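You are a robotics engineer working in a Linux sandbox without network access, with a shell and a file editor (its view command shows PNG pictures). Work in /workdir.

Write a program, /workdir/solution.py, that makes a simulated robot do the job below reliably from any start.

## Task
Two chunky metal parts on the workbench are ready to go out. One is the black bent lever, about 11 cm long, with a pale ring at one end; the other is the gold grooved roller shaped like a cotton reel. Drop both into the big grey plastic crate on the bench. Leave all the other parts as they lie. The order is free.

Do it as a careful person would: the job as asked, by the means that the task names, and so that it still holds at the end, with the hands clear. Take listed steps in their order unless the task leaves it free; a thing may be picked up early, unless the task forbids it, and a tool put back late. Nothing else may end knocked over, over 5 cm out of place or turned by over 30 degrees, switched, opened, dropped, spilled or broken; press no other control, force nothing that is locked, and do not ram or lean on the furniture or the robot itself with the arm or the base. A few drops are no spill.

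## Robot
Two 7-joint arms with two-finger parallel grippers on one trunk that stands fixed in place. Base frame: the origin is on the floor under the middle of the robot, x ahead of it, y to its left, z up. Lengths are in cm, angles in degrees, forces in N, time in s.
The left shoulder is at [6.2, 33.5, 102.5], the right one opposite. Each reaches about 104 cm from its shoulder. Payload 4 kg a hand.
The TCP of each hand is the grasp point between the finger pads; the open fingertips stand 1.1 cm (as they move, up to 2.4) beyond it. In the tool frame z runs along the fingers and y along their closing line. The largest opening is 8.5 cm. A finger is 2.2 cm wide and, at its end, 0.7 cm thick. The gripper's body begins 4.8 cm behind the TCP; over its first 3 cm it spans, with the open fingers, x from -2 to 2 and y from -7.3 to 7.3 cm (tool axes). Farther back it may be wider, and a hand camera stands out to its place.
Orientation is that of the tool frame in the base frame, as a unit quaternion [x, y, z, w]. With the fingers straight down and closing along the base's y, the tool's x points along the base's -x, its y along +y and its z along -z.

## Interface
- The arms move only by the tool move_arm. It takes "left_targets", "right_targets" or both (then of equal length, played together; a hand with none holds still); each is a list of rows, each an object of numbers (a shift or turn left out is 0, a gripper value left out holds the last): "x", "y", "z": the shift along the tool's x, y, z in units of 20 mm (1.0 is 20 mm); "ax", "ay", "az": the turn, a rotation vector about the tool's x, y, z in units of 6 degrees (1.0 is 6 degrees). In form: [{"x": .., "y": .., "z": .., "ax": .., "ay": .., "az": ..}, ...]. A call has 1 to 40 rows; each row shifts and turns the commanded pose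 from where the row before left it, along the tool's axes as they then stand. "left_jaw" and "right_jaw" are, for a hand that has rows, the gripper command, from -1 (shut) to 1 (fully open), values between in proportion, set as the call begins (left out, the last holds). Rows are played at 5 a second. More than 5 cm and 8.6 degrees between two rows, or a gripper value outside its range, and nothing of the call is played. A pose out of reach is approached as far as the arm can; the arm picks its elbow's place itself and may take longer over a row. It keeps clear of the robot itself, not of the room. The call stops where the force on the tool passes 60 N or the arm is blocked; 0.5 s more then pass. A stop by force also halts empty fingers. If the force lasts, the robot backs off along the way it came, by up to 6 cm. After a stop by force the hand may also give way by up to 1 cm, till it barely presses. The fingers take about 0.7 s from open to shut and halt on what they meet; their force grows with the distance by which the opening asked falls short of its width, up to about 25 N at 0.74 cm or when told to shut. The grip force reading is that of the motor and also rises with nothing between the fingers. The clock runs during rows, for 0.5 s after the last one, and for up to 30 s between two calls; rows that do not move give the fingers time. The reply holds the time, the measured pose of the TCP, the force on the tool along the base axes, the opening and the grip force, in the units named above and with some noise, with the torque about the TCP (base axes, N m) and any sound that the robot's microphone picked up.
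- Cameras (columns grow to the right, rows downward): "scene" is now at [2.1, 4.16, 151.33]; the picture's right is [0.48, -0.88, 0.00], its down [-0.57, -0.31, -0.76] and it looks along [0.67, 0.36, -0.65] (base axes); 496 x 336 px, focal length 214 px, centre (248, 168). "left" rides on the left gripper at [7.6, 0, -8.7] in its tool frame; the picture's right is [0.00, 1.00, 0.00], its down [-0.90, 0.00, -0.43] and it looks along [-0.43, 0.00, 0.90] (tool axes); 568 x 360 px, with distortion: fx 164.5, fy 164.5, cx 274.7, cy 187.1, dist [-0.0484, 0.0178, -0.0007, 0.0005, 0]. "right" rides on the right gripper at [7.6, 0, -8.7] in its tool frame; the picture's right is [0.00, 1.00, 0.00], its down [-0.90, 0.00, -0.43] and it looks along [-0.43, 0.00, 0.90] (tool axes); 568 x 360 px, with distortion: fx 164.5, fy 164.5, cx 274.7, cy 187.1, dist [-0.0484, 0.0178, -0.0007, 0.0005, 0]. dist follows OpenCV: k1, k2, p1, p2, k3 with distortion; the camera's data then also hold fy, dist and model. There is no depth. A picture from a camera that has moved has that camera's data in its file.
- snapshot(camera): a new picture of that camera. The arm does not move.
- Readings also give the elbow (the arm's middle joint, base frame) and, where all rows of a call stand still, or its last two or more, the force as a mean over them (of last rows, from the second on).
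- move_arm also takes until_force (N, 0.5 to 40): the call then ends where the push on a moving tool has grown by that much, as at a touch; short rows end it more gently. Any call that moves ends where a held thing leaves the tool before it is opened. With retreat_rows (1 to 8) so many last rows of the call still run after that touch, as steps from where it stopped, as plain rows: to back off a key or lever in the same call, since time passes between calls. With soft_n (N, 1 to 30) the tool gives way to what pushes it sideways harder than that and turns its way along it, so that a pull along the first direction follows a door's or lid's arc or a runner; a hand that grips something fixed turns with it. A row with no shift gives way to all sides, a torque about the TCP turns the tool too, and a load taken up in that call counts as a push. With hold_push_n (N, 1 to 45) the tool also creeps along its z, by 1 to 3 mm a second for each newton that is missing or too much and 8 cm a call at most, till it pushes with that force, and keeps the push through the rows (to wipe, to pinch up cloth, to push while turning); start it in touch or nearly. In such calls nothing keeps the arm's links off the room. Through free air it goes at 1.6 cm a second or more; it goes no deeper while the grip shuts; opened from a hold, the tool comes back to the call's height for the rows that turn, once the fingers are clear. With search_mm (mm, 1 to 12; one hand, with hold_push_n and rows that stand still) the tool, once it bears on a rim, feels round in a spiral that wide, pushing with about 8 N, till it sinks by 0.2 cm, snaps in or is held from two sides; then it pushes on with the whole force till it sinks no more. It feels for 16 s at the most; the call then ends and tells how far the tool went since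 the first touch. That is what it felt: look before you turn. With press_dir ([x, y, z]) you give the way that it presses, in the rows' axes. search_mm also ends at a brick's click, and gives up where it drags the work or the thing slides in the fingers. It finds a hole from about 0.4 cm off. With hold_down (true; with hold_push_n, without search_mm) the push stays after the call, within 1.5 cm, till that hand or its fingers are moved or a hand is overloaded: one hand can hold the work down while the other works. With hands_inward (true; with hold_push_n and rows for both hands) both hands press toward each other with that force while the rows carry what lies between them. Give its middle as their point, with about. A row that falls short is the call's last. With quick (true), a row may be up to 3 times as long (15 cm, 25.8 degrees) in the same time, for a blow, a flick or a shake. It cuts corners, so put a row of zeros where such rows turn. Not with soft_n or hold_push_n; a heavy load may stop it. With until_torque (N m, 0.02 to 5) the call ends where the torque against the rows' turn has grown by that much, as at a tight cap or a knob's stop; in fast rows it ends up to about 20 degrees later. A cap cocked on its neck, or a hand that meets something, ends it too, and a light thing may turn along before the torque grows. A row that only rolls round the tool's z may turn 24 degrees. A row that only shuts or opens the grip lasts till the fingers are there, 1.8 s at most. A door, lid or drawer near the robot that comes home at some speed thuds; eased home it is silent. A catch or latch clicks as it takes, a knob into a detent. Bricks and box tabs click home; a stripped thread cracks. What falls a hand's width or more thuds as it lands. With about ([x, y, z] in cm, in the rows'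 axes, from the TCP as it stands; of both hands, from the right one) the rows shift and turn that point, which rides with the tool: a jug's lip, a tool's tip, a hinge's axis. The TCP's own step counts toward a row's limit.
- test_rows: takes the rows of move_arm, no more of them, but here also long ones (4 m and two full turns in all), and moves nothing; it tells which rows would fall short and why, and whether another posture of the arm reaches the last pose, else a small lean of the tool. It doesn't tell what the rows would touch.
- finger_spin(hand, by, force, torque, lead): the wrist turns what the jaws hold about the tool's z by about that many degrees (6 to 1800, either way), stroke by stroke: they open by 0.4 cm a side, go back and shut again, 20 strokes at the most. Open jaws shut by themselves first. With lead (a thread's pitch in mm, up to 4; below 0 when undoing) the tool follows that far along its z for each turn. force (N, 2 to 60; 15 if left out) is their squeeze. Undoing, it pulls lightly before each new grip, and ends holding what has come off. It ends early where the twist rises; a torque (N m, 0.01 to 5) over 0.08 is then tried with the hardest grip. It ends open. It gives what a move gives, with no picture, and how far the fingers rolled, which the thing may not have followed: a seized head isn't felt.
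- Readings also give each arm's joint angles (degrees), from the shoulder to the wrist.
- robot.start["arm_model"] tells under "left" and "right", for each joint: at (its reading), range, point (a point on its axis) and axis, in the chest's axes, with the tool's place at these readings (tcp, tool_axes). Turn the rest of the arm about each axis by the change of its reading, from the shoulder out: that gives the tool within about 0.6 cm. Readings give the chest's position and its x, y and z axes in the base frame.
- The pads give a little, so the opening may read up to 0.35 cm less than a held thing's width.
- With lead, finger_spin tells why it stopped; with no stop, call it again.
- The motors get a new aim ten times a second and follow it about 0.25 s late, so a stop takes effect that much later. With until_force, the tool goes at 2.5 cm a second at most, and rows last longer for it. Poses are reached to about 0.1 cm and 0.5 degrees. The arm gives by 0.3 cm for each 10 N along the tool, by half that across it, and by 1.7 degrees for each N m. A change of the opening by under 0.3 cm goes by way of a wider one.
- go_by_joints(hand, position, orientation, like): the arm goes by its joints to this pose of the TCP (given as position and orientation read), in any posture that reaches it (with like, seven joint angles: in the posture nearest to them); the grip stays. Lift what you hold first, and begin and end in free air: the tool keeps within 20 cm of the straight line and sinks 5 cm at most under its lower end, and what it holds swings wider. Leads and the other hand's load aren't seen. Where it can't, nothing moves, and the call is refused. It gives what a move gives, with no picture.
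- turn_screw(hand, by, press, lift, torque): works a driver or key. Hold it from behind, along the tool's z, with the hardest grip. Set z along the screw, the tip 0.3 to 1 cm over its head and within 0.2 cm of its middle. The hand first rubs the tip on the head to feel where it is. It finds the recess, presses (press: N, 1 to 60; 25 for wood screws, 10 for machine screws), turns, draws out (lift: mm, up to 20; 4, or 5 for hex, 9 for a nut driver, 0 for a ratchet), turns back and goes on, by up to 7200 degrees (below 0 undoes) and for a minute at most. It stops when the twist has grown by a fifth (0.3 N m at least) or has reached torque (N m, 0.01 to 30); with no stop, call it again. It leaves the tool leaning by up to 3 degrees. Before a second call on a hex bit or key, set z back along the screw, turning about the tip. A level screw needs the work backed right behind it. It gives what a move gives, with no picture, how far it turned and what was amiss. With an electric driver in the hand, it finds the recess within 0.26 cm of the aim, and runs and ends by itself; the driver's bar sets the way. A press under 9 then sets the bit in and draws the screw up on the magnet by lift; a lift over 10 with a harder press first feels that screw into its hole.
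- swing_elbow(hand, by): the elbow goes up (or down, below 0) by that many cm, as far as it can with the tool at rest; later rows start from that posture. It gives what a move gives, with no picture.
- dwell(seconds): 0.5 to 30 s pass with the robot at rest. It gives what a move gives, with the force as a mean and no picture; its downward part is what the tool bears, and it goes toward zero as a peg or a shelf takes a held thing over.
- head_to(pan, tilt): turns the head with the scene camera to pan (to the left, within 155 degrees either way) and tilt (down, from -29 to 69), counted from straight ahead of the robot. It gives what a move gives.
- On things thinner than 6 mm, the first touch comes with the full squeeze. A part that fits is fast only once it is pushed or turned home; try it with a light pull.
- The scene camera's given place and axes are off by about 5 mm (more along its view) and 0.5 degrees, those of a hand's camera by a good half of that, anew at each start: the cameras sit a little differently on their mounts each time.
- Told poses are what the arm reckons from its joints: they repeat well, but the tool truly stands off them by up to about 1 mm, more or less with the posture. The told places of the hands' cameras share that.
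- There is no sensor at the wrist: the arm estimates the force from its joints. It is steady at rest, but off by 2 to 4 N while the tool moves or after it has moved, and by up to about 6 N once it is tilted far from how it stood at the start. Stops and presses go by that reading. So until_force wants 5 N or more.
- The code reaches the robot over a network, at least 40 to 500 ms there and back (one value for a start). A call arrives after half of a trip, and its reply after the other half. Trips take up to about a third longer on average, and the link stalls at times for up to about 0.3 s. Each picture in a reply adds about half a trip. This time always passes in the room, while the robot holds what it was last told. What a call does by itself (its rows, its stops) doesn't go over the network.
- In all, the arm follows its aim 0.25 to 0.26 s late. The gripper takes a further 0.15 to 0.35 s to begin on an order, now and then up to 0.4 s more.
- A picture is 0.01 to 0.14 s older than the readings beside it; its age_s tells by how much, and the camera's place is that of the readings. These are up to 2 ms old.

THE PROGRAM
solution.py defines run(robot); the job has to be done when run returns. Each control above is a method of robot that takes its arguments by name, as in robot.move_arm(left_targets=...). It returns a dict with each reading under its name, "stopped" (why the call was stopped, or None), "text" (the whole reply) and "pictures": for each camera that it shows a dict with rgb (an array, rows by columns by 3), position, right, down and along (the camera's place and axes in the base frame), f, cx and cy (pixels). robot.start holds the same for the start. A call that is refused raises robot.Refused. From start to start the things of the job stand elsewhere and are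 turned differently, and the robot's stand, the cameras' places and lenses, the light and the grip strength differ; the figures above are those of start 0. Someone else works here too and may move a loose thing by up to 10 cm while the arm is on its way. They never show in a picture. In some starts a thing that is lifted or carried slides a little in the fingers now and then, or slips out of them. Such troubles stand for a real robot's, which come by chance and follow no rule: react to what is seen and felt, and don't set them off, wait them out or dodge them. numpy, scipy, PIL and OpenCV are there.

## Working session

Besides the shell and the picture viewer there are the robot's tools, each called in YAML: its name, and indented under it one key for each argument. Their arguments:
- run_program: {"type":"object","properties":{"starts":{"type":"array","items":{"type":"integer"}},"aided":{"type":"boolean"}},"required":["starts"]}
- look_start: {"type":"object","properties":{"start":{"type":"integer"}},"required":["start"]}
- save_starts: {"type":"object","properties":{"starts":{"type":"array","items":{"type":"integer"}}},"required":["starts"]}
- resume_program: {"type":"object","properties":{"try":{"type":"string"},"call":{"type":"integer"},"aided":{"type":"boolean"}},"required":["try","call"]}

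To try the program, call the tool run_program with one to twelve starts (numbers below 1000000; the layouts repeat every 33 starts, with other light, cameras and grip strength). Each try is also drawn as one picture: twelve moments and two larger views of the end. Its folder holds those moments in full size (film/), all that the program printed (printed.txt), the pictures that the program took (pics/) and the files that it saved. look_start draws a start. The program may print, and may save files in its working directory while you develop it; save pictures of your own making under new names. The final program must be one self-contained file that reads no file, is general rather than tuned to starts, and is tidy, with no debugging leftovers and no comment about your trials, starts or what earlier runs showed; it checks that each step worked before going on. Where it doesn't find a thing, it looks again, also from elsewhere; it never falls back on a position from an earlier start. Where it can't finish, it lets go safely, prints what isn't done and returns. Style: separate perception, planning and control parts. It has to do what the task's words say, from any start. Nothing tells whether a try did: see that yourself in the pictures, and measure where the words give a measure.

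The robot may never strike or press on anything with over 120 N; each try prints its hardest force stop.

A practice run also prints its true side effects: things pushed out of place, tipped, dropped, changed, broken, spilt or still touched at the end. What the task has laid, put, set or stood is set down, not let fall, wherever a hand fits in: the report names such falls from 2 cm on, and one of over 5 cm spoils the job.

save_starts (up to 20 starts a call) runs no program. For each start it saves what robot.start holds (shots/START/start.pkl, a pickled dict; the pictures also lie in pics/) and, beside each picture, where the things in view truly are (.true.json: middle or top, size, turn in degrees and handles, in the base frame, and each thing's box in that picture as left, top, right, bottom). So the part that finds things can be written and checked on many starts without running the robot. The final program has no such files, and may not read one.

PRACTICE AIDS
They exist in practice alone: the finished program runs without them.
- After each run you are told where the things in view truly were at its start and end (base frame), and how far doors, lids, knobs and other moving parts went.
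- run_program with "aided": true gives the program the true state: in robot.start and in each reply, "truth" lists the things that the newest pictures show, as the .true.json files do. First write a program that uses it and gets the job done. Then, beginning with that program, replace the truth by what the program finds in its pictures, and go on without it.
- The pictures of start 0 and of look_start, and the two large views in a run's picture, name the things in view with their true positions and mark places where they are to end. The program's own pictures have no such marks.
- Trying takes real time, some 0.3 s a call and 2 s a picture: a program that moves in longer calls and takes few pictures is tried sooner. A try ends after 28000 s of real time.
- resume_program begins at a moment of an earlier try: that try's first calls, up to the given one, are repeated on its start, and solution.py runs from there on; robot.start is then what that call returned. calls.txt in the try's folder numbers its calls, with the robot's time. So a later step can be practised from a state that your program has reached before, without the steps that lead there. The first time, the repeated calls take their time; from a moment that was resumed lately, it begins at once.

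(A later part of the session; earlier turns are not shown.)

```bash
cd /workdir; python3 -c "
import json,glob,pickle
for s in list(range(20,36))+[41]:
    T={}
    for f in glob.glob(f'shots/{s}/pics/*.true.json'):
        for t in json.load(open(f))['things']: T[t['name']]=t
    d=pickle.load(open(f'shots/{s}/start.pkl','rb'))
    print(s,d['left_position'],d['right_position'],d['head pan, tilt'], d['pictures']['scene']['f'],d['pictures']['right']['f'],d['pictures']['left']['f'])
    for n in ['bell crank lever','grey tote','grooved roller']:
        if n in T: t=T[n]; print('   ',n,t.get('centre'),t['yaw'],t.get('tilt'),end='')
    print()
"
python3 -c "
import pickle,numpy as np
from PIL import Image
for cam in ['scene']:
  ims=[pickle.load(open(f'shots/{s}/start.pkl','rb'))['pictures'][cam]['rgb'] for s in range(21,33)]
  Image.fromarray(np.vstack([np.hstack(ims[i:i+3]) for i in range(0,12,3)])).save(f'pics/sheet_{cam}2.png')
"
```

```text
20 [33.28, 17.55, 127.09] [35.94, -10.9, 127.06] [26.3, 43.1] 187.2 164.5 164.5
    bell crank lever [77.1, -2.1, 91.1] -90.0 15    grey tote [54.0, 29.0, 99.0] -90.0 0    grooved roller [95.1, 8.9, 91.0] 50.0 0
21 [33.23, 17.62, 127.12] [37.34, -33.56, 112.92] [17.8, 36.7] 234.7 164.5 164.5
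    bell crank lever [77.1, 2.9, 91.1] -90.0 15    grey tote [54.0, 34.0, 99.0] -90.0 0    grooved roller [76.3, -23.0, 91.0] 79.0 0
22 [32.29, 19.28, 127.1] [37.43, -33.51, 112.92] [22.4, 50.2] 242.5 164.5 164.5
    bell crank lever [72.1, 2.9, 91.1] -90.0 15    grey tote [49.0, 34.0, 99.0] -90.0 0    grooved roller [58.9, -7.7, 91.0] 47.0 0
23 [35.48, 12.75, 127.09] [34.94, -14.02, 127.1] [15.3, 51.7] 194.2 164.5 164.5
    bell crank lever [77.1, -2.1, 91.1] -90.0 15    grey tote [54.0, 29.0, 99.0] -90.0 0    grooved roller [70.9, -23.5, 91.0] 18.0 0
24 [30.3, 22.29, 127.09] [35.72, -12.0, 127.15] [27.8, 40.7] 225.8 164.5 164.5
    bell crank lever [77.1, -2.1, 91.1] -90.0 15    grey tote [54.0, 29.0, 99.0] -90.0 0    grooved roller [78.5, 10.7, 91.0] 132.0 0
25 [35.35, 12.82, 127.13] [34.58, -14.81, 127.12] [4.7, 46.2] 236.8 164.5 164.5
    bell crank lever [82.1, -7.1, 91.1] -90.0 15    grey tote [59.0, 24.0, 99.0] -90.0 0    grooved roller [82.5, -27.9, 91.0] 165.0 0
26 [35.53, 12.41, 127.1] [35.55, -12.22, 127.08] [11.1, 41.8] 210.9 164.5 164.5
    bell crank lever [82.1, -2.1, 91.1] -90.0 15    grey tote [59.0, 29.0, 99.0] -90.0 0    grooved roller [75.4, -25.4, 91.0] 167.0 0
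27 [31.44, 20.8, 127.11] [37.35, -33.55, 112.94] [26.1, 45.7] 235.2 164.5 164.5
    bell crank lever [82.1, -2.1, 91.1] -90.0 15    grey tote [59.0, 29.0, 99.0] -90.0 0    grooved roller [73.2, 2.1, 91.0] -14.0 0
28 [34.7, 14.59, 127.07] [34.62, -14.71, 127.1] [14.3, 38.9] 247.7 164.5 164.5
    bell crank lever [77.1, -2.1, 91.1] -90.0 15    grey tote [54.0, 29.0, 99.0] -90.0 0    grooved roller [79.0, -27.9, 91.0] 105.0 0
29 [36.0, 10.76, 127.08] [32.75, -18.44, 127.09] [12.5, 45.7] 245.6 164.5 164.5
    bell crank lever [77.1, -7.1, 91.1] -90.0 15    grey tote [54.0, 24.0, 99.0] -90.0 0    grooved roller [71.1, -30.8, 91.0] -72.0 0
30 [33.9, 16.26, 127.08] [35.52, -12.57, 127.17] [2.1, 54.2] 202.9 164.5 164.5
    bell crank lever [77.1, -2.1, 91.1] -90.0 15    grey tote [52.3, 28.1, 99.0] 91.0 0    grooved roller [72.7, -26.1, 91.0] -44.0 0
31 [33.23, 17.65, 127.11] [37.36, -33.58, 112.93] [10.4, 48.7] 230.7 164.5 164.5
    bell crank lever [82.1, -2.1, 91.1] -90.0 15    grey tote [59.0, 29.0, 99.0] -90.0 0    grooved roller [73.5, -0.3, 91.0] 165.0 0
32 [33.51, 17.17, 127.11] [37.37, -33.52, 112.9] [8.1, 50.2] 207.7 164.5 164.5
    bell crank lever [72.1, 2.9, 91.1] -90.0 15    grey tote [49.0, 34.0, 99.0] -90.0 0    grooved roller [74.1, -26.0, 91.0] -168.0 0
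33 [34.2, 15.62, 127.12] [35.81, -11.54, 127.09] [23.5, 46.9] 211.0 164.5 164.5
    bell crank lever [77.1, -2.1, 91.1] -90.0 15    grey tote [54.0, 29.0, 99.0] -90.0 0    grooved roller [63.7, -8.7, 91.0] 125.0 0
34 [35.78, 11.66, 127.0] [35.55, -12.41, 127.12] [12.1, 44.8] 204.6 164.5 164.5
    bell crank lever [77.1, -7.1, 91.1] -90.0 15    grey tote [54.0, 24.0, 99.0] -90.0 0    grooved roller [94.9, -22.4, 91.0] 105.0 0
35 [30.36, 22.21, 127.12] [37.39, -33.57, 112.91] [27.6, 50.4] 233.3 164.5 164.5
    bell crank lever [77.1, -2.1, 91.1] -90.0 15    grey tote [54.0, 29.0, 99.0] -90.0 0    grooved roller [89.8, 9.7, 91.0] 18.0 0
41 [37.33, 33.52, 112.91] [30.47, -34.45, 127.14] [-38.6, 40.8] 256.2 164.5 164.5
    bell crank lever [53.0, -63.1, 91.1] -135.0 15    grey tote [58.7, -24.7, 99.0] -135.0 0    grooved roller [53.2, -88.9, 91.0] -5.0 0
```

View /workdir/pics/sheet_scene2.png

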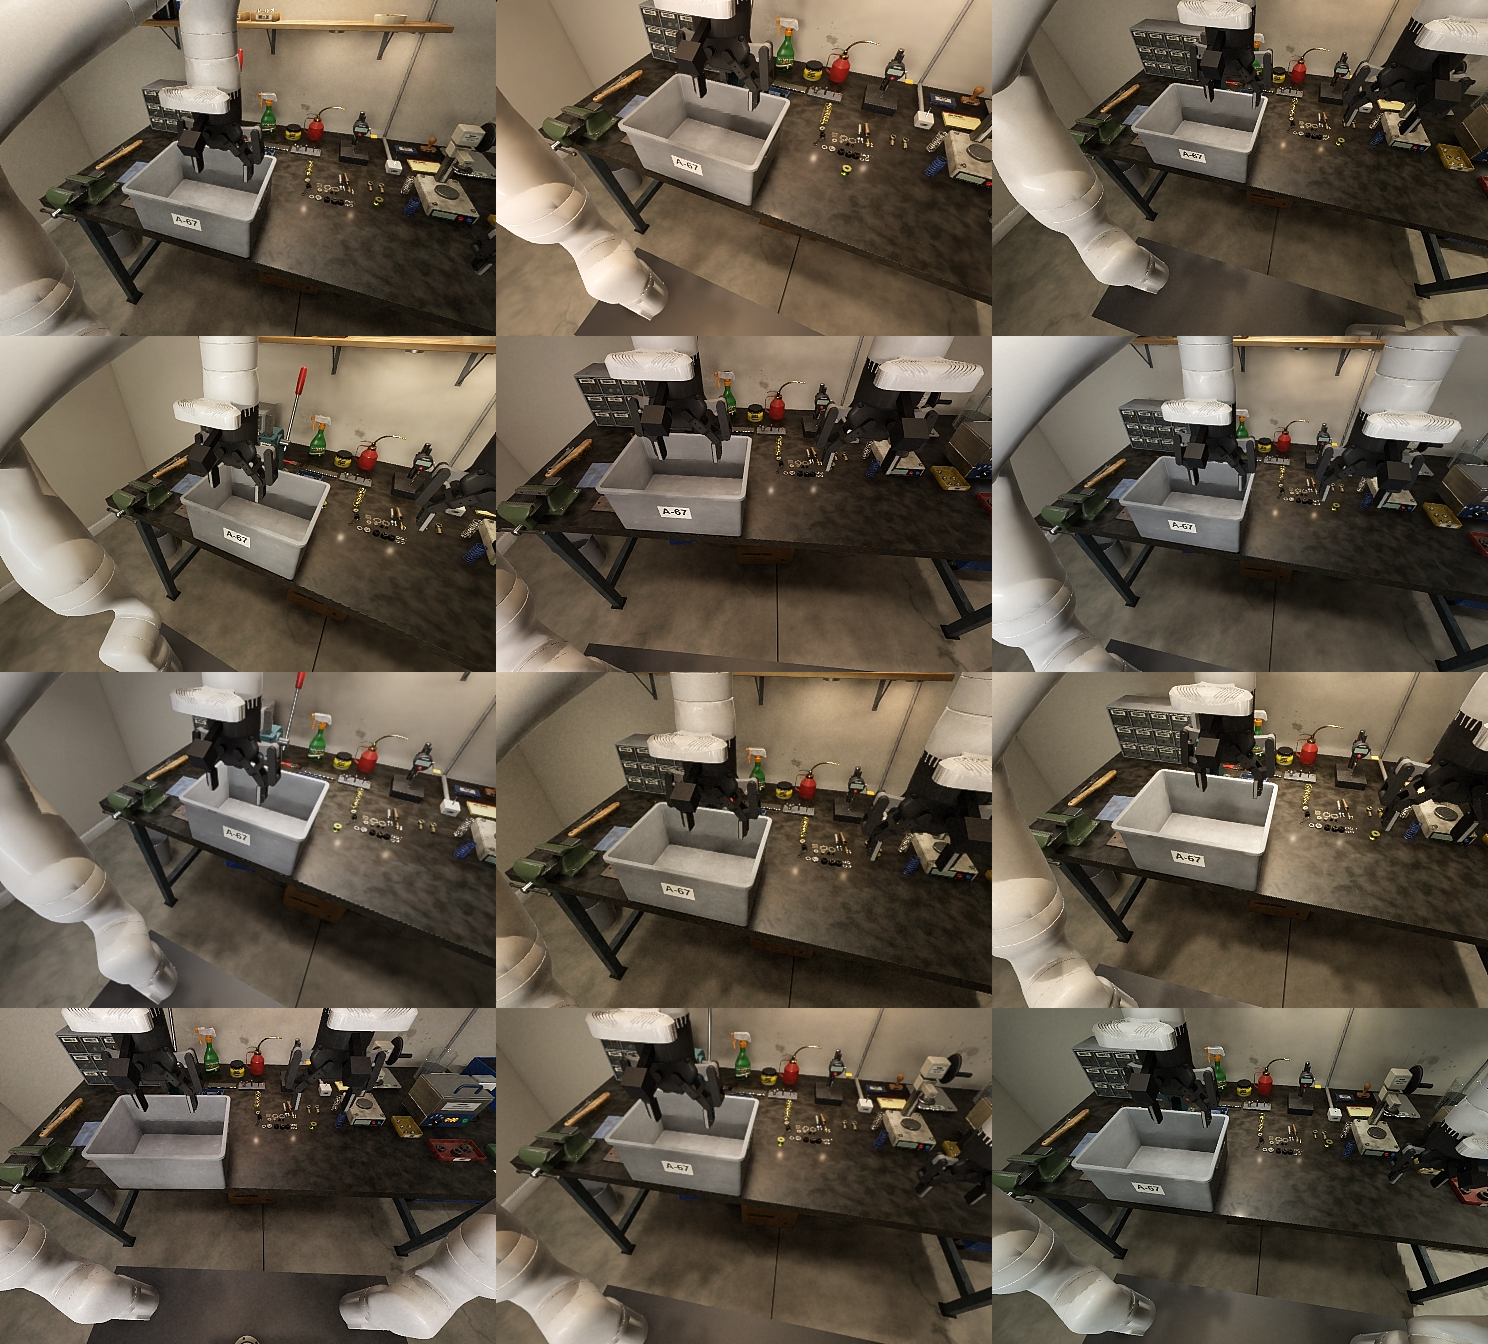

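```bash
mkdir -p /workdir/dev; cd /workdir; cat > dev/base.py <<'EOF'
import time, pickle
import numpy as np
from scipy.spatial.transform import Rotation as Rot

SH = {'left': np.array([6.2, 33.5, 102.5]), 'right': np.array([6.2, -33.5, 102.5])}

def frame(heading, lean, roll=0.0):
    h, l = np.radians([heading, lean])
    u = np.array([np.cos(h), np.sin(h), 0.0]); up = np.array([0, 0, 1.0])
    z = u*np.sin(l) - up*np.cos(l); x = u*np.cos(l) + up*np.sin(l)
    return np.column_stack([x, np.cross(z, x), z]) @ Rot.from_euler('z', roll, degrees=True).as_matrix()

class Bot:
    def __init__(s, robot):
        s.r = robot; s.last = robot.start
    def pose(s, hand):
        return np.array(s.last[hand+'_position']), Rot.from_quat(s.last[hand+'_orientation']).as_matrix()
    def rows(s, hand, p, R, step=4.0, turn=8.0):
        p0, R0 = s.pose(hand)
        rv = Rot.from_matrix(R0.T@R).as_rotvec()
        n = int(max(1, np.ceil(np.linalg.norm(p-p0)/step), np.ceil(np.degrees(np.linalg.norm(rv))/turn)))
        out = []; Rc = R0
        for i in range(n):
            d = Rc.T@(p-p0)/n/2; a = np.degrees(rv)/n/6
            out.append(dict(zip(['x','y','z','ax','ay','az'], map(float, [*d, *a]))))
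            Rc = Rc@Rot.from_rotvec(rv/n).as_matrix()
        return out
    def move(s, hand, p, R, jaw=None, step=4.0, **kw):
        p = np.array(p, float)
        rows = s.rows(hand, p, R, step)
        for i in range(0, len(rows), 40):
            a = {hand+'_targets': rows[i:i+40]}
            if jaw is not None: a[hand+'_jaw'] = jaw
            t = time.time()
            s.last = s.r.move_arm(**a, **kw)
            if s.last['stopped']: break
        q, Q = s.pose(hand)
        print(hand, 'to', p.round(1), 'err', (q-p).round(2), round(np.degrees(Rot.from_matrix(Q.T@R).magnitude()), 2), s.last['stopped'], 't', s.last['clock'], 'J', s.last[hand+'_joint angles'], 'E', s.last[hand+'_elbow'], 'F', s.last[hand+'_contact_force'], 'open', s.last[hand+'_opening'], s.last[hand+'_grip_force'], list(s.last['pictures']), round(time.time()-t, 1))
        return s.last
EOF
cat dev/base.py > solution.py; cat >> solution.py <<'EOF'

def run(robot):
    b = Bot(robot)
    T = {t['name']: t for t in robot.start['truth']}
    print(robot.start['truth'])
    lever = np.array(T['bell crank lever']['centre']); roller = np.array(T['grooved roller']['centre'])
    b.move('left', [35, 55, 127], frame(180, 0))
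    b.move('right', [48, -20, 125], frame(180, 0))
    print(b.last['text'])
    b.move('right', [48, -20, 125], frame(-90, 0))
    b.move('right', [48, -20, 125], frame(0, 0))
    r = robot.head_to(pan=10, tilt=42); print(r['text'])
    r = robot.snapshot(camera='scene'); print(r['text'], r.keys())
    R = frame(20, 25.6)
    b.move('right', [60, -12, 120], R)
    robot.snapshot(camera='right')
    R = frame(20, 40)
    b.move('right', [75, -8, 110], R)
    r = robot.snapshot(camera='right'); print(r['truth'])
    R = frame(10, 30)
    for z in (10, 5):
        b.move('right', lever+[0, 0, z], R)
        r = robot.snapshot(camera='right')
    print(r['truth'])
    robot.snapshot(camera='scene')
    print(robot.test_rows(right_targets=b.rows('right', np.array([90., 0, 95]), R)))
    b.move('right', lever+[0, 0, 10], R)
    for z in (10, 4):
        b.move('right', roller+[0, 0, z], R)
        robot.snapshot(camera='right')
    b.move('right', roller+[0, 0, 15], R, jaw=0)
    robot.snapshot(camera='right')
    b.move('right', roller+[0, 0, 20], R, jaw=-1)
    robot.snapshot(camera='right')
EOF
```

```text
(no output)
```

run_program:
  starts: [0]
  aided: true

```text
start 0: the program ran to its end; ended at 32 s after 25 calls; force stops 0; side effects: none; picture: runs/004_start0/film.png
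truly, at the start (base frame, cm): bell crank lever middle [77.1, -2.1, 91.1], turned -90.0 degrees; spares box top [54.0, 29.0, 90.4], turned -90.0 degrees; grooved roller middle [63.7, -8.7, 91.0], turned 125.0 degrees; grey tote middle [54.0, 29.0, 99.0], turned -90.0 degrees
truly, at the end (base frame, cm): bell crank lever middle [77.1, -2.1, 91.1], turned -90.0 degrees; spares box top [54.0, 29.0, 90.4], turned -90.0 degrees; grooved roller middle [63.7, -8.7, 91.0], turned 125.0 degrees; ribbed rubber bush middle [71.9, -10.1, 90.8], turned -70.0 degrees; ribbed rubber bush middle [71.8, -12.7, 90.8], turned -43.0 degrees; 22 mm lock nut middle [72.1, -7.0, 90.5], turned -12.0 degrees; spacer ring middle [72.1, -4.5, 90.3], turned -90.0 degrees; ribbed rubber bush middle [71.9, -15.0, 90.8], turned -90.0 degrees; 10 mm nylon spacer middle [76.4, -7.1, 90.5], turned -90.0 degrees; nylon end cap middle [76.5, -9.5, 90.6], turned -90.0 degrees; black flanged bush middle [77.0, -11.8, 90.4], turned -90.0 degrees; brown flanged bush middle [77.0, -13.4, 90.4], turned -20.0 degrees; scuffed nylon washer middle [80.1, -10.1, 90.1], turned -90.0 degrees; square slide pad middle [80.3, -6.7, 90.4], turned -86.0 degrees; lipped nylon washer middle [79.9, -13.1, 90.1], turned -90.0 degrees; big ball stud middle [80.1, -15.0, 90.7], turned -87.0 degrees
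truly, parts that move: blue coil spring end slides from 0 (shut) to 34 (open) mm: -0 at the start, -0 to -0 on the way, -0 at the end; gold coil spring end slides from 0 (shut) to 39 (open) mm: -0 at the start, -0 to -0 on the way, -0 at the end
t': 0, 'foot_top_z': [90.0, 90.6]}, {'name': 'square slide pad', 'centre': [80.3, -6.7, 90.4], 'size': [1.9, 1.9, 0.8], 'yaw': -86.0, 'tilt': 0, 'foot_top_z': [90.0, 90.8]}, {'name': '22 mm lock nut', 'centre': [72.1, -7.0, 90.5], 'size': [2.5, 2.2, 1.0], 'yaw': -12.0, 'tilt': 0, 'foot_top_z': [90.0, 90.9]}, {'name': 'gold coil spring end', 'centre': [86.1, -1.6, 95.9], 'moves': 'slides', 'axis': [0.0, 0.0, -1.0], 'now': -0.0, 'shut_open': [0.0, 3.9]}, {'name': 'gold coil spring', 'centre': [86.1, -1.6, 92.0], 'size': [2.7, 2.7, 3.9], 'yaw': -90.0, 'tilt': 0, 'foot_top_z': [90.0, 93.9]}, {'name': 'scuffed nylon washer', 'centre': [80.1, -10.1, 90.1], 'size': [2.9, 2.9, 0.1], 'yaw': -90.0, 'tilt': 0, 'foot_top_z': [90.0, 90.1]}, {'name': 'ribbed rubber bush', 'centre': [71.9, -10.1, 90.8], 'size': [2.2, 2.2, 1.6], 'yaw': -70.0, 'tilt': 0, 'foot_top_z': [90.0, 91.6]}, {'name': 'black flanged bush', 'centre': [77.0, -11.8, 90.4], 'size': [1.5, 1.5, 0.7], 'yaw': -90.0, 'tilt': 0, 'foot_top_z': [90.0, 90.7]}, {'name': 'brown flanged bush', 'centre': [77.0, -13.4, 90.4], 'size': [1.5, 1.5, 0.7], 'yaw': -20.0, 'tilt': 0, 'foot_top_z': [90.0, 90.7]}, {'name': 'lipped nylon washer', 'centre': [79.9, -13.1, 90.1], 'size': [2.9, 2.9, 0.1], 'yaw': -90.0, 'tilt': 0, 'foot_top_z': [90.0, 90.1]}, {'name': 'big ball stud', 'centre': [80.1, -15.0, 90.7], 'size': [1.4, 1.4, 2.7], 'yaw': -87.0, 'tilt': 87, 'foot_top_z': [89.9, 91.4]}, {'name': 'ribbed rubber bush', 'centre': [71.9, -15.0, 90.8], 'size': [2.2, 2.2, 1.6], 'yaw': -90.0, 'tilt': 0, 'foot_top_z':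 [90.0, 91.6]}], 'pictures': {}}
right to [ 77.1  -2.1 101.1] err [-0.05  0.03  0.  ] 0.37 None t 24.6 J [30.9, 48.1, 11.6, 47.0, -1.4, 56.6, -15.0] E [33.19, -17.32, 130.49] F [0.9, 0.0, -0.1] open 8.51 0.0 [] 0.7
right to [ 63.7  -8.7 101. ] err [ 0.05 -0.09 -0.03] 0.22 None t 26.3 J [35.2, 26.4, 13.0, 87.4, 2.7, 37.5, -16.8] E [21.7, -22.59, 140.12] F [1.1, 1.0, -0.6] open 8.51 0.0 [] 1.0
right to [63.7 -8.7 95. ] err [-0.07  0.02  0.03] 0.22 None t 27.9 J [35.4, 30.3, 13.0, 93.1, 2.7, 28.2, -17.9] E [23.7, -21.09, 138.81] F [1.0, -1.1, -1.1] open 8.51 0.0 [] 0.9
right to [ 63.7  -8.7 106. ] err [ 0.07  0.01 -0.02] 0.32 None t 29.6 J [35.2, 24.4, 12.8, 80.7, 3.1, 46.5, -16.3] E [20.62, -23.41, 140.69] F [2.4, 0.9, -0.5] open 4.2 0.0 [] 0.8
right to [ 63.7  -8.7 111. ] err [ 0.02  0.03 -0.02] 0.32 None t 31.6 J [34.9, 23.0, 12.6, 73.5, 3.0, 55.0, -15.5] E [19.91, -24.01, 141.08] F [1.4, -0.2, -2.1] open 0.0 20.0 [] 1.0
```

```bash
cd /workdir; ls runs/004_start0 runs/004_start0/*/; cut -c1-900 runs/004_start0/printed.txt; cat runs/004_start0/calls.txt | cut -c1-200
```

```text
runs/004_start0:
calls.txt
film
film.png
pics
printed.txt
solution.py

runs/004_start0/film/:
00_0s.png
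01_7s.png
02_7s.png
03_11s.png
04_17s.png
05_17s.png
06_23s.png
07_23s.png
08_23s.png
09_30s.png
10_30s.png
11_32s.png

runs/004_start0/pics/:
000_left.json
000_left.png
000_right.json
000_right.png
000_scene.json
000_scene.png
007_scene.json
007_scene.png
010_right.json
010_right.png
012_right.json
012_right.png
014_right.json
014_right.png
017_right.json
017_right.png
018_scene.json
018_scene.png
022_right.json
022_right.png
024_right.json
024_right.png
027_right.json
027_right.png
029_right.json
029_right.png
[{'name': 'bell crank lever', 'centre': [77.1, -2.1, 91.1], 'size': [3.6, 10.6, 2.8], 'yaw': -90.0, 'tilt': 15, 'foot_top_z': [89.1, 93.0]}, {'name': 'spares box', 'top': [54.0, 29.0, 90.4], 'size': [36.5, 26.5], 'yaw': -90.0}, {'name': 'grooved roller', 'centre': [63.7, -8.7, 91.0], 'size': [2.7, 2.7, 2.1], 'yaw': 125.0, 'tilt': 0, 'foot_top_z': [90.0, 92.1]}, {'name': 'grey tote', 'centre': [54.0, 29.0, 99.0], 'size': [40.0, 30.0, 18.0], 'yaw': -90.0, 'tilt': 0, 'foot_top_z': [90.0, 108.0]}]
left to [ 35.  55. 127.] err [ -0.32 -10.8   -0.16] 1.77 None t 4.6 J [-82.3, 20.1, -98.1, 61.7, 23.3, 117.5, 175.3] E [6.6, 46.91, 142.2] F [-0.4, 0.6, 1.0] open 8.51 0.0 [] 2.9
right to [ 48. -20. 125.] err [-0.07 -0.01 -0.05] 0.16 None t 6.9 J [16.6, 22.3, -0.9, 40.3, 0.3, 117.3, 162.7] E [21.42, -29.0, 141.39] F [1.8, 1.2, -2.8] open 8.51 0.0 [] 1.4
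clock: 6.9
left_position: [34.67, 44.18, 126.85]
left_orientation: [-0.004, 1.0, 0.001, 0.015]
left_contact_force: [-1.1, 0.2, 0.7]
left_moment: [-0.08, -0.24, -0.08]
left_opening: 8.51
left_grip_force: 0.0
left_joint angles: [-82.5, 20.0, -98.0, 61.7, 23.1, 117.5, 175.2]
left_elbow: [6.5, 46.92, 142.22]
right_position: [47.93, -20.01, 124.95]
right_orientation: [0.0, 1.0, 0.001, 0.001]
right_contact_force: [1.8, 1.2, -2.8]
right_moment: [-0.12, 0.27, -0.13]
right_opening: 8.51
right_grip_force: 0.0
right_joint angles: [16.6, 22.3, -0.9, 40.3, 0.3, 117.3, 162.7]
right_elbow: [21.42, -29.0, 141.39]
right joints allow a turn about the tool's z of: [340.0, -10.0]
chest position: [0.01, 0.01, 102.48]
chest axes: [[1.0, 0.0, 0.0], [0.0, 1.0, 0.0], [0.0, 0.0, 1.0]]
head pan, tilt: [28.4, 40.3]
right to [ 48. -20. 125.] err [-0.02  0.   -0.1 ] 72.75 None t 8.4 J [8.9, 23.3, -17.9, 39.9, 7.8, 117.4, 175.5] E [22.31, -31.0, 141.21] F [0.4, 1.7, -0.9] open 8.51 0.1 [] 1.0
right to [ 48. -20. 125.] err [-0.04 -0.02  0.  ] 161.36 None t 9.3 J [6.4, 23.4, -23.4, 40.3, 10.1, 117.1, 175.3] E [22.41, -31.8, 141.2] F [2.7, 2.8, -1.7] open 8.51 0.2 [] 0.6
clock: 10.8
left_position: [34.67, 44.18, 126.85]
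left_orientation: [-0.004, 1.0, 0.001, 0.015]
left_contact_force: [0.0, -0.4, 0.9]
left_moment: [0.01, -0.09, -0.03]
left_opening: 8.51
left_grip_force: 0.0
left_joint angles: [-82.5, 20.0, -98.0, 61.7, 23.1, 117.5, 175.2]
left_elbow: [6.5, 46.89, 142.2]
right_position: [47.93, -19.98, 125.0]
right_orientation: [-0.162, 0.987, 0.003, 0.005]
right_contact_force: [2.1, 3.4, -2.5]
right_moment: [-0.41, 0.49, -0.18]
right_opening: 8.51
right_grip_force: 0.1
right_joint angles: [6.4, 23.4, -23.3, 40.2, 10.1, 117.1, 175.3]
right_elbow: [22.39, -31.71, 141.2]
chest position: [0.01, 0.01, 102.48]
chest axes: [[1.0, 0.0, 0.0], [0.0, 1.0, 0.0], [0.0, 0.0, 1.0]]
head pan, tilt: [10.0, 42.0]
taken dict_keys(['stopped', 'text', 'taken', 'truth', 'pictures'])
right to [ 60. -12. 120.] err [ 0.   -0.05 -0.05] 0.22 None t 17.2 J [23.8, 18.7, 3.7, 61.2, -0.9, 74.4, -0.3] E [18.6, -28.01, 142.31] F [-0.5, 1.0, 0.1] open 8.51 0.0 [] 3.7
right to [ 75.  -8. 110.] err [-0.06 -0.1  -0.07] 0.49 None t 19.4 J [21.3, 32.1, 2.9, 65.8, -2.5, 42.4, 2.0] E [27.12, -25.3, 138.11] F [2.5, -1.8, -0.7] open 8.51 0.0 [] 1.1
[{'name': 'bell crank lever', 'centre': [77.1, -2.1, 91.1], 'size': [3.6, 10.6, 2.8], 'yaw': -90.0, 'tilt': 15, 'foot_top_z': [89.1, 93.0]}, {'name': 'spares box', 'top': [54.0, 29.0, 90.4], 'size': [36.5, 26.5], 'yaw': -90.0}, {'name': 'grooved roller', 'centre': [63.7, -8.7, 91.0], 'size': [2.7, 2.7, 2.1], 'yaw': 125.0, 'tilt': 0, 'foot_top_z': [90.0, 92.1]}, {'name': 'gold coil spring end', 'centre': [86.1, -1.6, 95.9], 'moves': 'slides', 'axis': [0.0, 0.0, -1.0], 'now': -0.0, 'shut_open': [0.0, 3.9]}, {'name': 'ribbed rubber bush', 'centre': [71.9, -10.1, 90.8], 'size': [2.2, 2.2, 1.6], 'yaw': -70.0, 'tilt': 0, 'foot_top_z': [90.0, 91.6]}, {'name': '10 mm nylon spacer', 'centre':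 [76.4, -7.1, 90.5], 'size': [1.7, 1.7, 1.0], 'yaw': -90.0, 'tilt': 0, 'foot_top_z': [90.0, 91.0]}, {'name': 'nylon end cap', 'centre': [76.5, -9.5, 90.6], 'size': [1.3, 1.3, 1.2], 'yaw': -90.0, 'tilt': 0, 'f
right to [ 77.1  -2.1 101.1] err [0.06 0.07 0.04] 0.29 None t 21.2 J [30.5, 47.9, 10.3, 47.5, 0.1, 55.8, -15.8] E [33.2, -17.61, 130.6] F [1.2, -1.3, -1.3] open 8.51 0.1 [] 0.8
right to [77.1 -2.1 96.1] err [ 0.02 -0.03  0.  ] 0.19 None t 22.7 J [31.4, 49.5, 11.8, 53.6, -1.4, 48.6, -15.5] E [33.72, -16.8, 129.7] F [1.2, 0.9, -0.6] open 8.51 0.1 [] 0.7
[{'name': 'bell crank lever', 'centre': [77.1, -2.1, 91.1], 'size': [3.6, 10.6, 2.8], 'yaw': -90.0, 'tilt': 15, 'foot_top_z': [89.1, 93.0]}, {'name': 'spares box', 'top': [54.0, 29.0, 90.4], 'size': [36.5, 26.5], 'yaw': -90.0}, {'name': 'grooved roller', 'centre': [63.7, -8.7, 91.0], 'size': [2.7, 2.7, 2.1], 'yaw': 125.0, 'tilt': 0, 'foot_top_z': [90.0, 92.1]}, {'name': '10 mm nylon spacer', 'centre': [76.4, -7.1, 90.5], 'size': [1.7, 1.7, 1.0], 'yaw': -90.0, 'tilt': 0, 'foot_top_z': [90.0, 91.0]}, {'name': 'spacer ring', 'centre': [72.1, -4.5, 90.3], 'size': [1.8, 1.8, 0.6], 'yaw': -90.0, 'tilt': 0, 'foot_top_z': [90.0, 90.6]}, {'name': 'square slide pad', 'centre': [80.3, -6.7, 90.4], 'size': [1.9, 1.9, 0.8], 'yaw': -86.0, 'tilt': 0, 'foot_top_z': [90.0, 90.8]}, {'name': '22 mm lock nut', 'centre': [72.1, -7.0, 90.5], 'size': [2.5, 2.2, 1.0], 'yaw': -12.0, 'tilt': 0, 'foot_top_z': [90.
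{'stopped': None, 'text': 'right hand would fall short: row 3, 4 (row 3: joint 4 at its end (1 is at the shoulder); short by 1.1 cm and 0.0 degrees; no clear posture reaches the last pose from here; it does with the tool turned by [22.0, -18.0, 11.0] degrees about the base axes)', 'right hand would fall short': 'row 3, 4 (row 3: joint 4 at its end (1 is at the shoulder); short by 1.1 cm and 0.0 degrees; no clear posture reaches the last pose from here; it does with the tool turned by [22.0, -18.0, 11.0] degrees about the base axes)', 'truth': [{'name': 'bell crank lever', 'centre': [77.1, -2.1, 91.1], 'size': [3.6, 10.6, 2.8], 'yaw': -90.0, 'tilt': 15, 'foot_top_z': [89.1, 93.0]}, {'name': 'spares box', 'top': [54.0, 29.0, 90.4], 'size': [36.5, 26.5], 'yaw': -90.0}, {'name': 'grooved roller', 'centre': [63.7, -8.7, 91.0], 'size': [2.7, 2.7, 2.1], 'yaw': 125.0, 'tilt': 0, 'foot_top_z': [9
right to [ 77.1  -2.1 101.1] err [-0.05  0.03  0.  ] 0.37 None t 24.6 J [30.9, 48.1, 11.6, 47.0, -1.4, 56.6, -15.0] E [33.19, -17.32, 130.49] F [0.9, 0.0, -0.1] open 8.51 0.0 [] 0.7
right to [ 63.7  -8.7 101. ] err [ 0.05 -0.09 -0.03] 0.22 None t 26.3 J [35.2, 26.4, 13.0, 87.4, 2.7, 37.5, -16.8] E [21.7, -22.59, 140.12] F [1.1, 1.0, -0.6] open 8.51 0.0 [] 1.0
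right to [63.7 -8.7 95. ] err [-0.07  0.02  0.03] 0.22 None t 27.9 J [35.4, 30.3, 13.0, 93.1, 2.7, 28.2, -17.9] E [23.7, -21.09, 138.81] F [1.0, -1.1, -1.1] open 8.51 0.0 [] 0.9
right to [ 63.7  -8.7 106. ] err [ 0.07  0.01 -0.02] 0.32 None t 29.6 J [35.2, 24.4, 12.8, 80.7, 3.1, 46.5, -16.3] E [20.62, -23.41, 140.69] F [2.4, 0.9, -0.5] open 4.2 0.0 [] 0.8
right to [ 63.7  -8.7 111. ] err [ 0.02  0.03 -0.02] 0.32 None t 31.6 J [34.9, 23.0, 12.6, 73.5, 3.0, 55.0, -15.5] E [19.91, -24.01, 141.08] F [1.4, -0.2, -2.1] open 0.0 20.0 [] 1.0
1 4.6 s move_arm
2 6.9 s move_arm
3 8.4 s move_arm
4 9.3 s move_arm
5 10.8 s head_to
6 11.0 s snapshot
7 17.2 s move_arm
8 17.4 s snapshot
9 19.4 s move_arm
10 19.6 s snapshot
11 21.2 s move_arm
12 21.4 s snapshot
13 22.7 s move_arm
14 22.9 s snapshot
15 23.2 s snapshot
16 23.5 s test_rows
17 24.6 s move_arm
18 26.3 s move_arm
19 26.5 s snapshot
20 27.9 s move_arm
21 28.2 s snapshot
22 29.6 s move_arm
23 29.8 s snapshot
24 31.6 s move_arm
25 31.8 s snapshot
```

View /workdir/runs/004_start0/film.png

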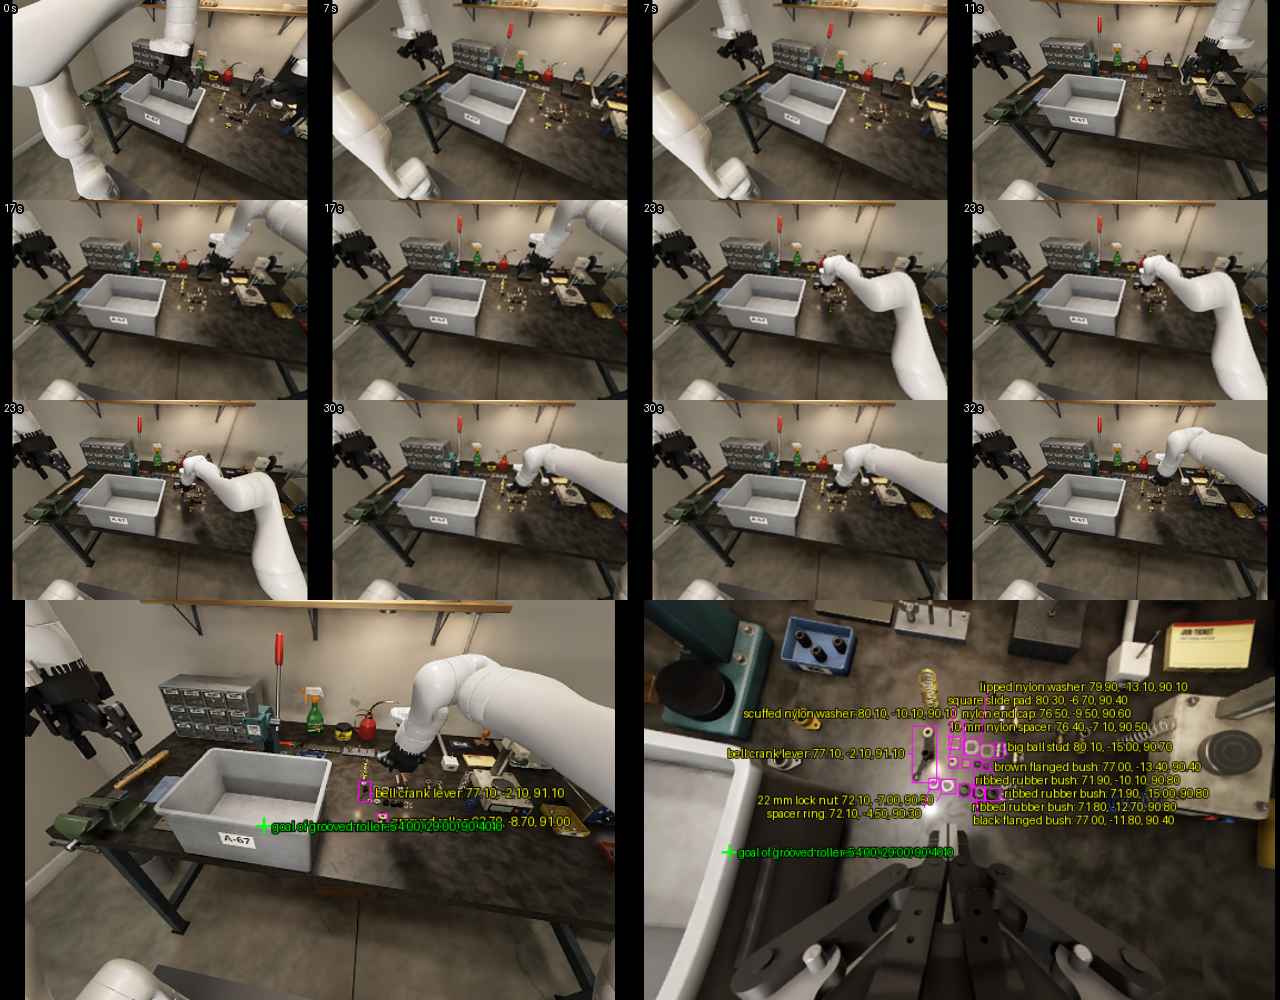

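```bash
cd /workdir; python3 -c "
from PIL import Image
import numpy as np
P='runs/004_start0/pics/'
ims=[Image.open(P+n+'_right.png').resize((852,540),Image.BICUBIC) for n in ['010','012','017','024']]
Image.fromarray(np.vstack([np.hstack(ims[:2]),np.hstack(ims[2:])])).save('pics/a.png')
ims=[Image.open(P+n+'_right.png').crop((185,100,365,280)).resize((720,720),Image.BICUBIC) for n in ['017','024']]
Image.fromarray(np.hstack(ims)).save('pics/b.png')
"
```

```text
(no output)
```

View /workdir/pics/a.png

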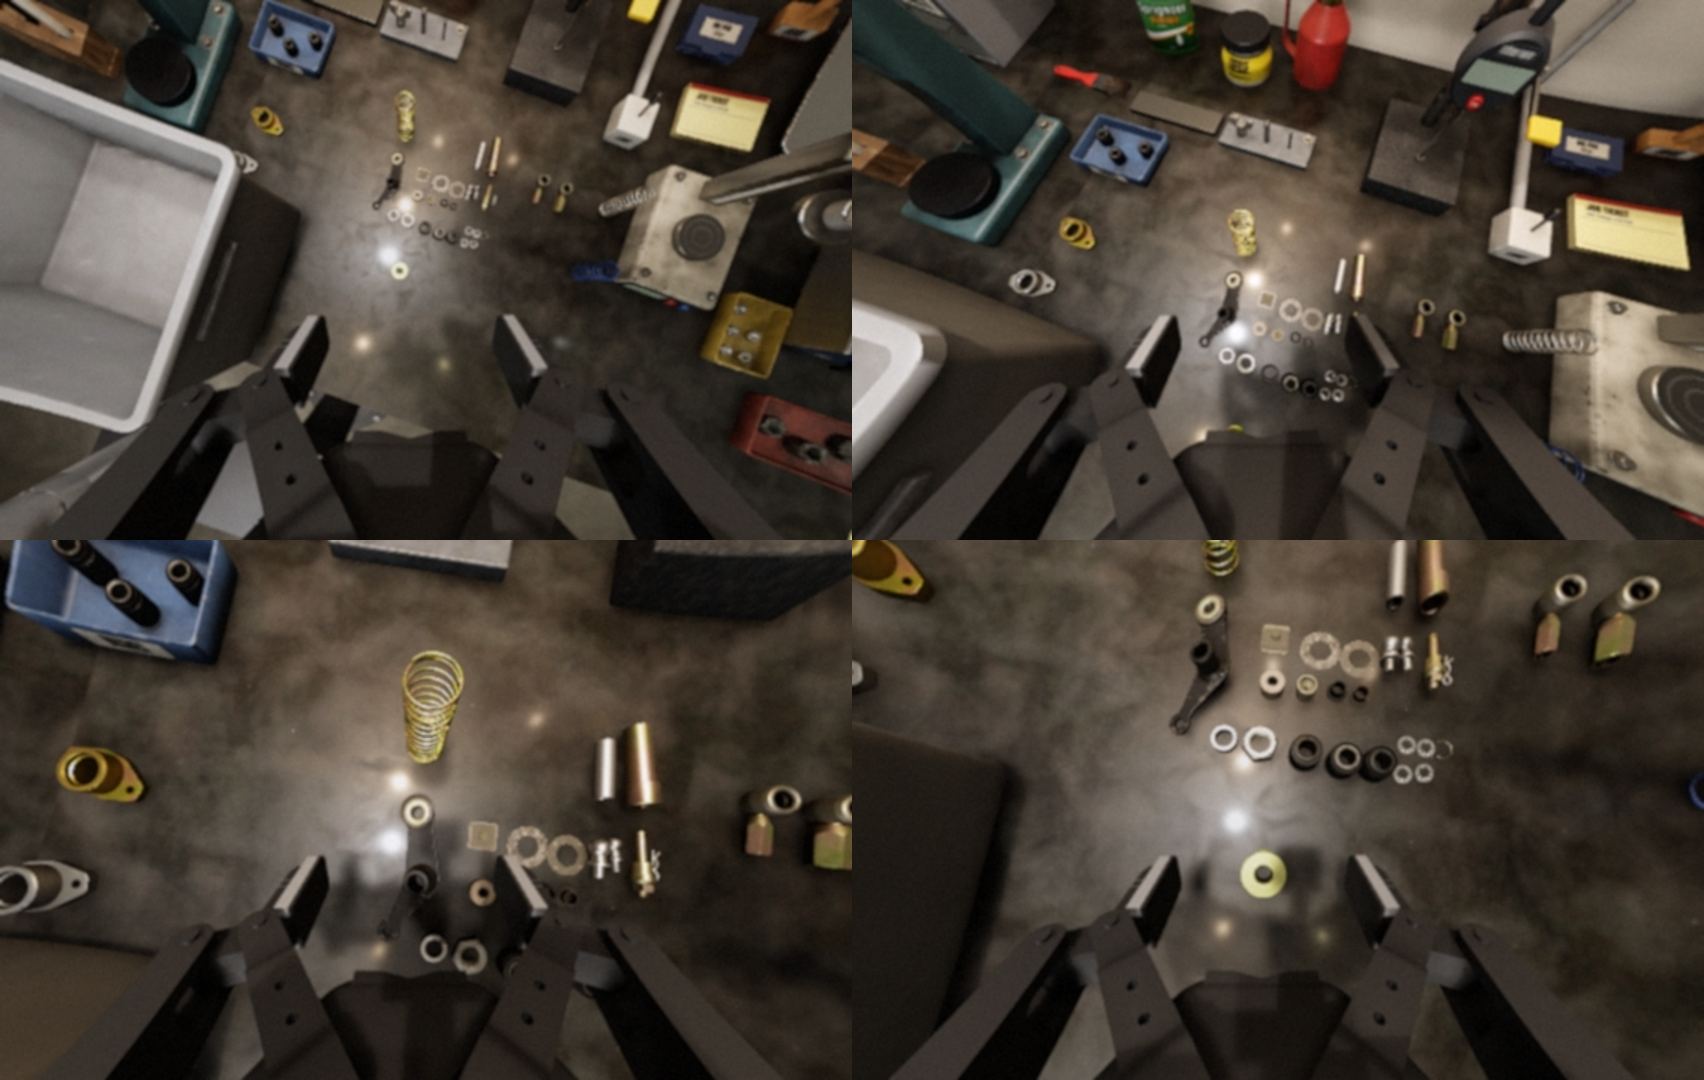

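View /workdir/pics/b.png

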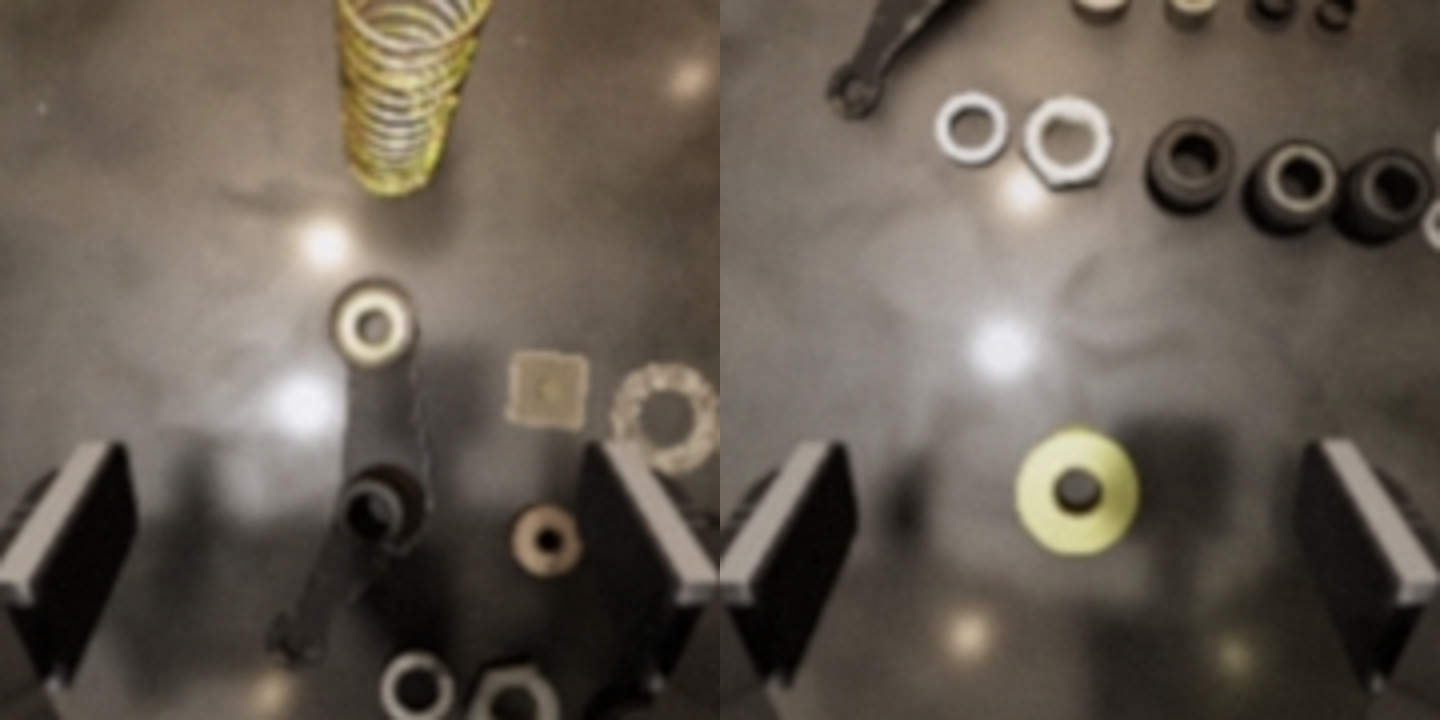

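```bash
cd /workdir; cat dev/base.py > solution.py; cat >> solution.py <<'EOF'

def bearing(hand, p):
    d = np.asarray(p)-SH[hand]; return np.degrees(np.arctan2(d[1], d[0]))

def run(robot):
    b = Bot(robot)
    T = {t['name']: t for t in robot.start['truth']}
    lever = np.array(T['bell crank lever']['centre']); roller = np.array(T['grooved roller']['centre'])
    def joints(hand, p, R, like):
        t = time.time()
        b.last = robot.go_by_joints(hand=hand, position=list(map(float, p)), orientation=list(Rot.from_matrix(R).as_quat()), like=like)
        print('joints', b.last['clock'], b.last[hand+'_joint angles'], b.last['stopped'], time.time()-t)
    def snap(c, tag):
        r = robot.snapshot(camera=c)
        shots.append((tag, r['pictures'][c], b.last, [t for t in r['truth'] if t['name'] in ('bell crank lever', 'grooved roller')]))
        if tag.startswith('held'): print(shots[-1][3])
    shots = []
    joints('left', SH['left']+[22, 22, 25], frame(45, 25), [-45, -20, 0, 80, 0, 95, 0])
    joints('right', SH['right']+[45, 15, 20], frame(18, 25), [18, 0, 0, 70, 0, 85, 0])
    h = bearing('right', lever)
    for dh, lean, roll, off in [(0, 25, 0, [0, 0, 4]), (0, 25, 0, [-3, 0, 4]), (0, 25, 0, [-8, 0, 4]), (0, 25, 0, [-3, -6, 4]), (0, 25, 0, [-3, -13, 4]), (0, 25, 0, [-3, 6, 4]), (0, 20, -70, [-3, 4, 5])]:
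        b.move('right', lever+off, frame(h+dh, lean, roll), jaw=0)
        snap('right', 'lever')
    R = frame(h, 20, h-5)
    g = np.array([lever[0]-0.1, lever[1]-0.5, 91.1]) - 1.8*R[:, 2]
    b.move('right', g-8*R[:, 2], R, jaw=-0.05); snap('right', 'pre')
    b.move('right', g, R, until_force=8); print(b.last['text']); snap('right', 'at')
    b.last = robot.move_arm(right_targets=[{}], right_jaw=-1); print(b.last['text'])
    snap('right', 'held')
    b.move('right', g+[0, 0, 4], R); snap('right', 'held')
    b.move('right', g+[-15, 0, 25], R); snap('right', 'held')
    p = np.array([52, -20, g[2]+0.1]); R = frame(bearing('right', p), 20, h-5)
    b.move('right', p+[0, 0, 5], R)
    b.move('right', p, R, until_force=8)
    b.last = robot.move_arm(right_targets=[{}], right_jaw=0.2)
    b.move('right', p+[0, 0, 5], R); snap('right', 'held')
    for roll in (0, 60, 120, 60, 0, -60, -120, -150):
        R = frame(15, 0, roll)
        b.move('right', p+[0, 0, 3]+R[:, 0]*2, R, jaw=1); snap('right', 'lever2')
    b.move('right', p+[0, 0, 5], frame(15, 0, 0))
    R = frame(bearing('right', roller), 0)
    for off in ([0, 0, 8], [0, 0, 2], [0, 0, 0.6]):
        b.move('right', roller+off, R); snap('right', 'roller')
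    b.move('right', roller+[0, 0, 1.8], R)
    b.last = robot.move_arm(right_targets=[{}], right_jaw=-1)
    b.move('right', roller+[0, 0, 10], R); snap('right', 'held')
    b.move('right', roller+[0, 0, 1.9], R)
    b.last = robot.move_arm(right_targets=[{}], right_jaw=0.2)
    b.move('right', roller+[0, 0, 10], R)
    for jaw in (1, 0.5, 0, -0.35, -1):
        b.move('right', [50, -8, 94], R, jaw=jaw)
        b.move('right', [50, -8, 90], R, step=0.15, until_force=6)
    b.move('right', [50, -8, 110], R)
    pickle.dump(shots, open('shots.pkl', 'wb'))
EOF
```

```text
(no output)
```

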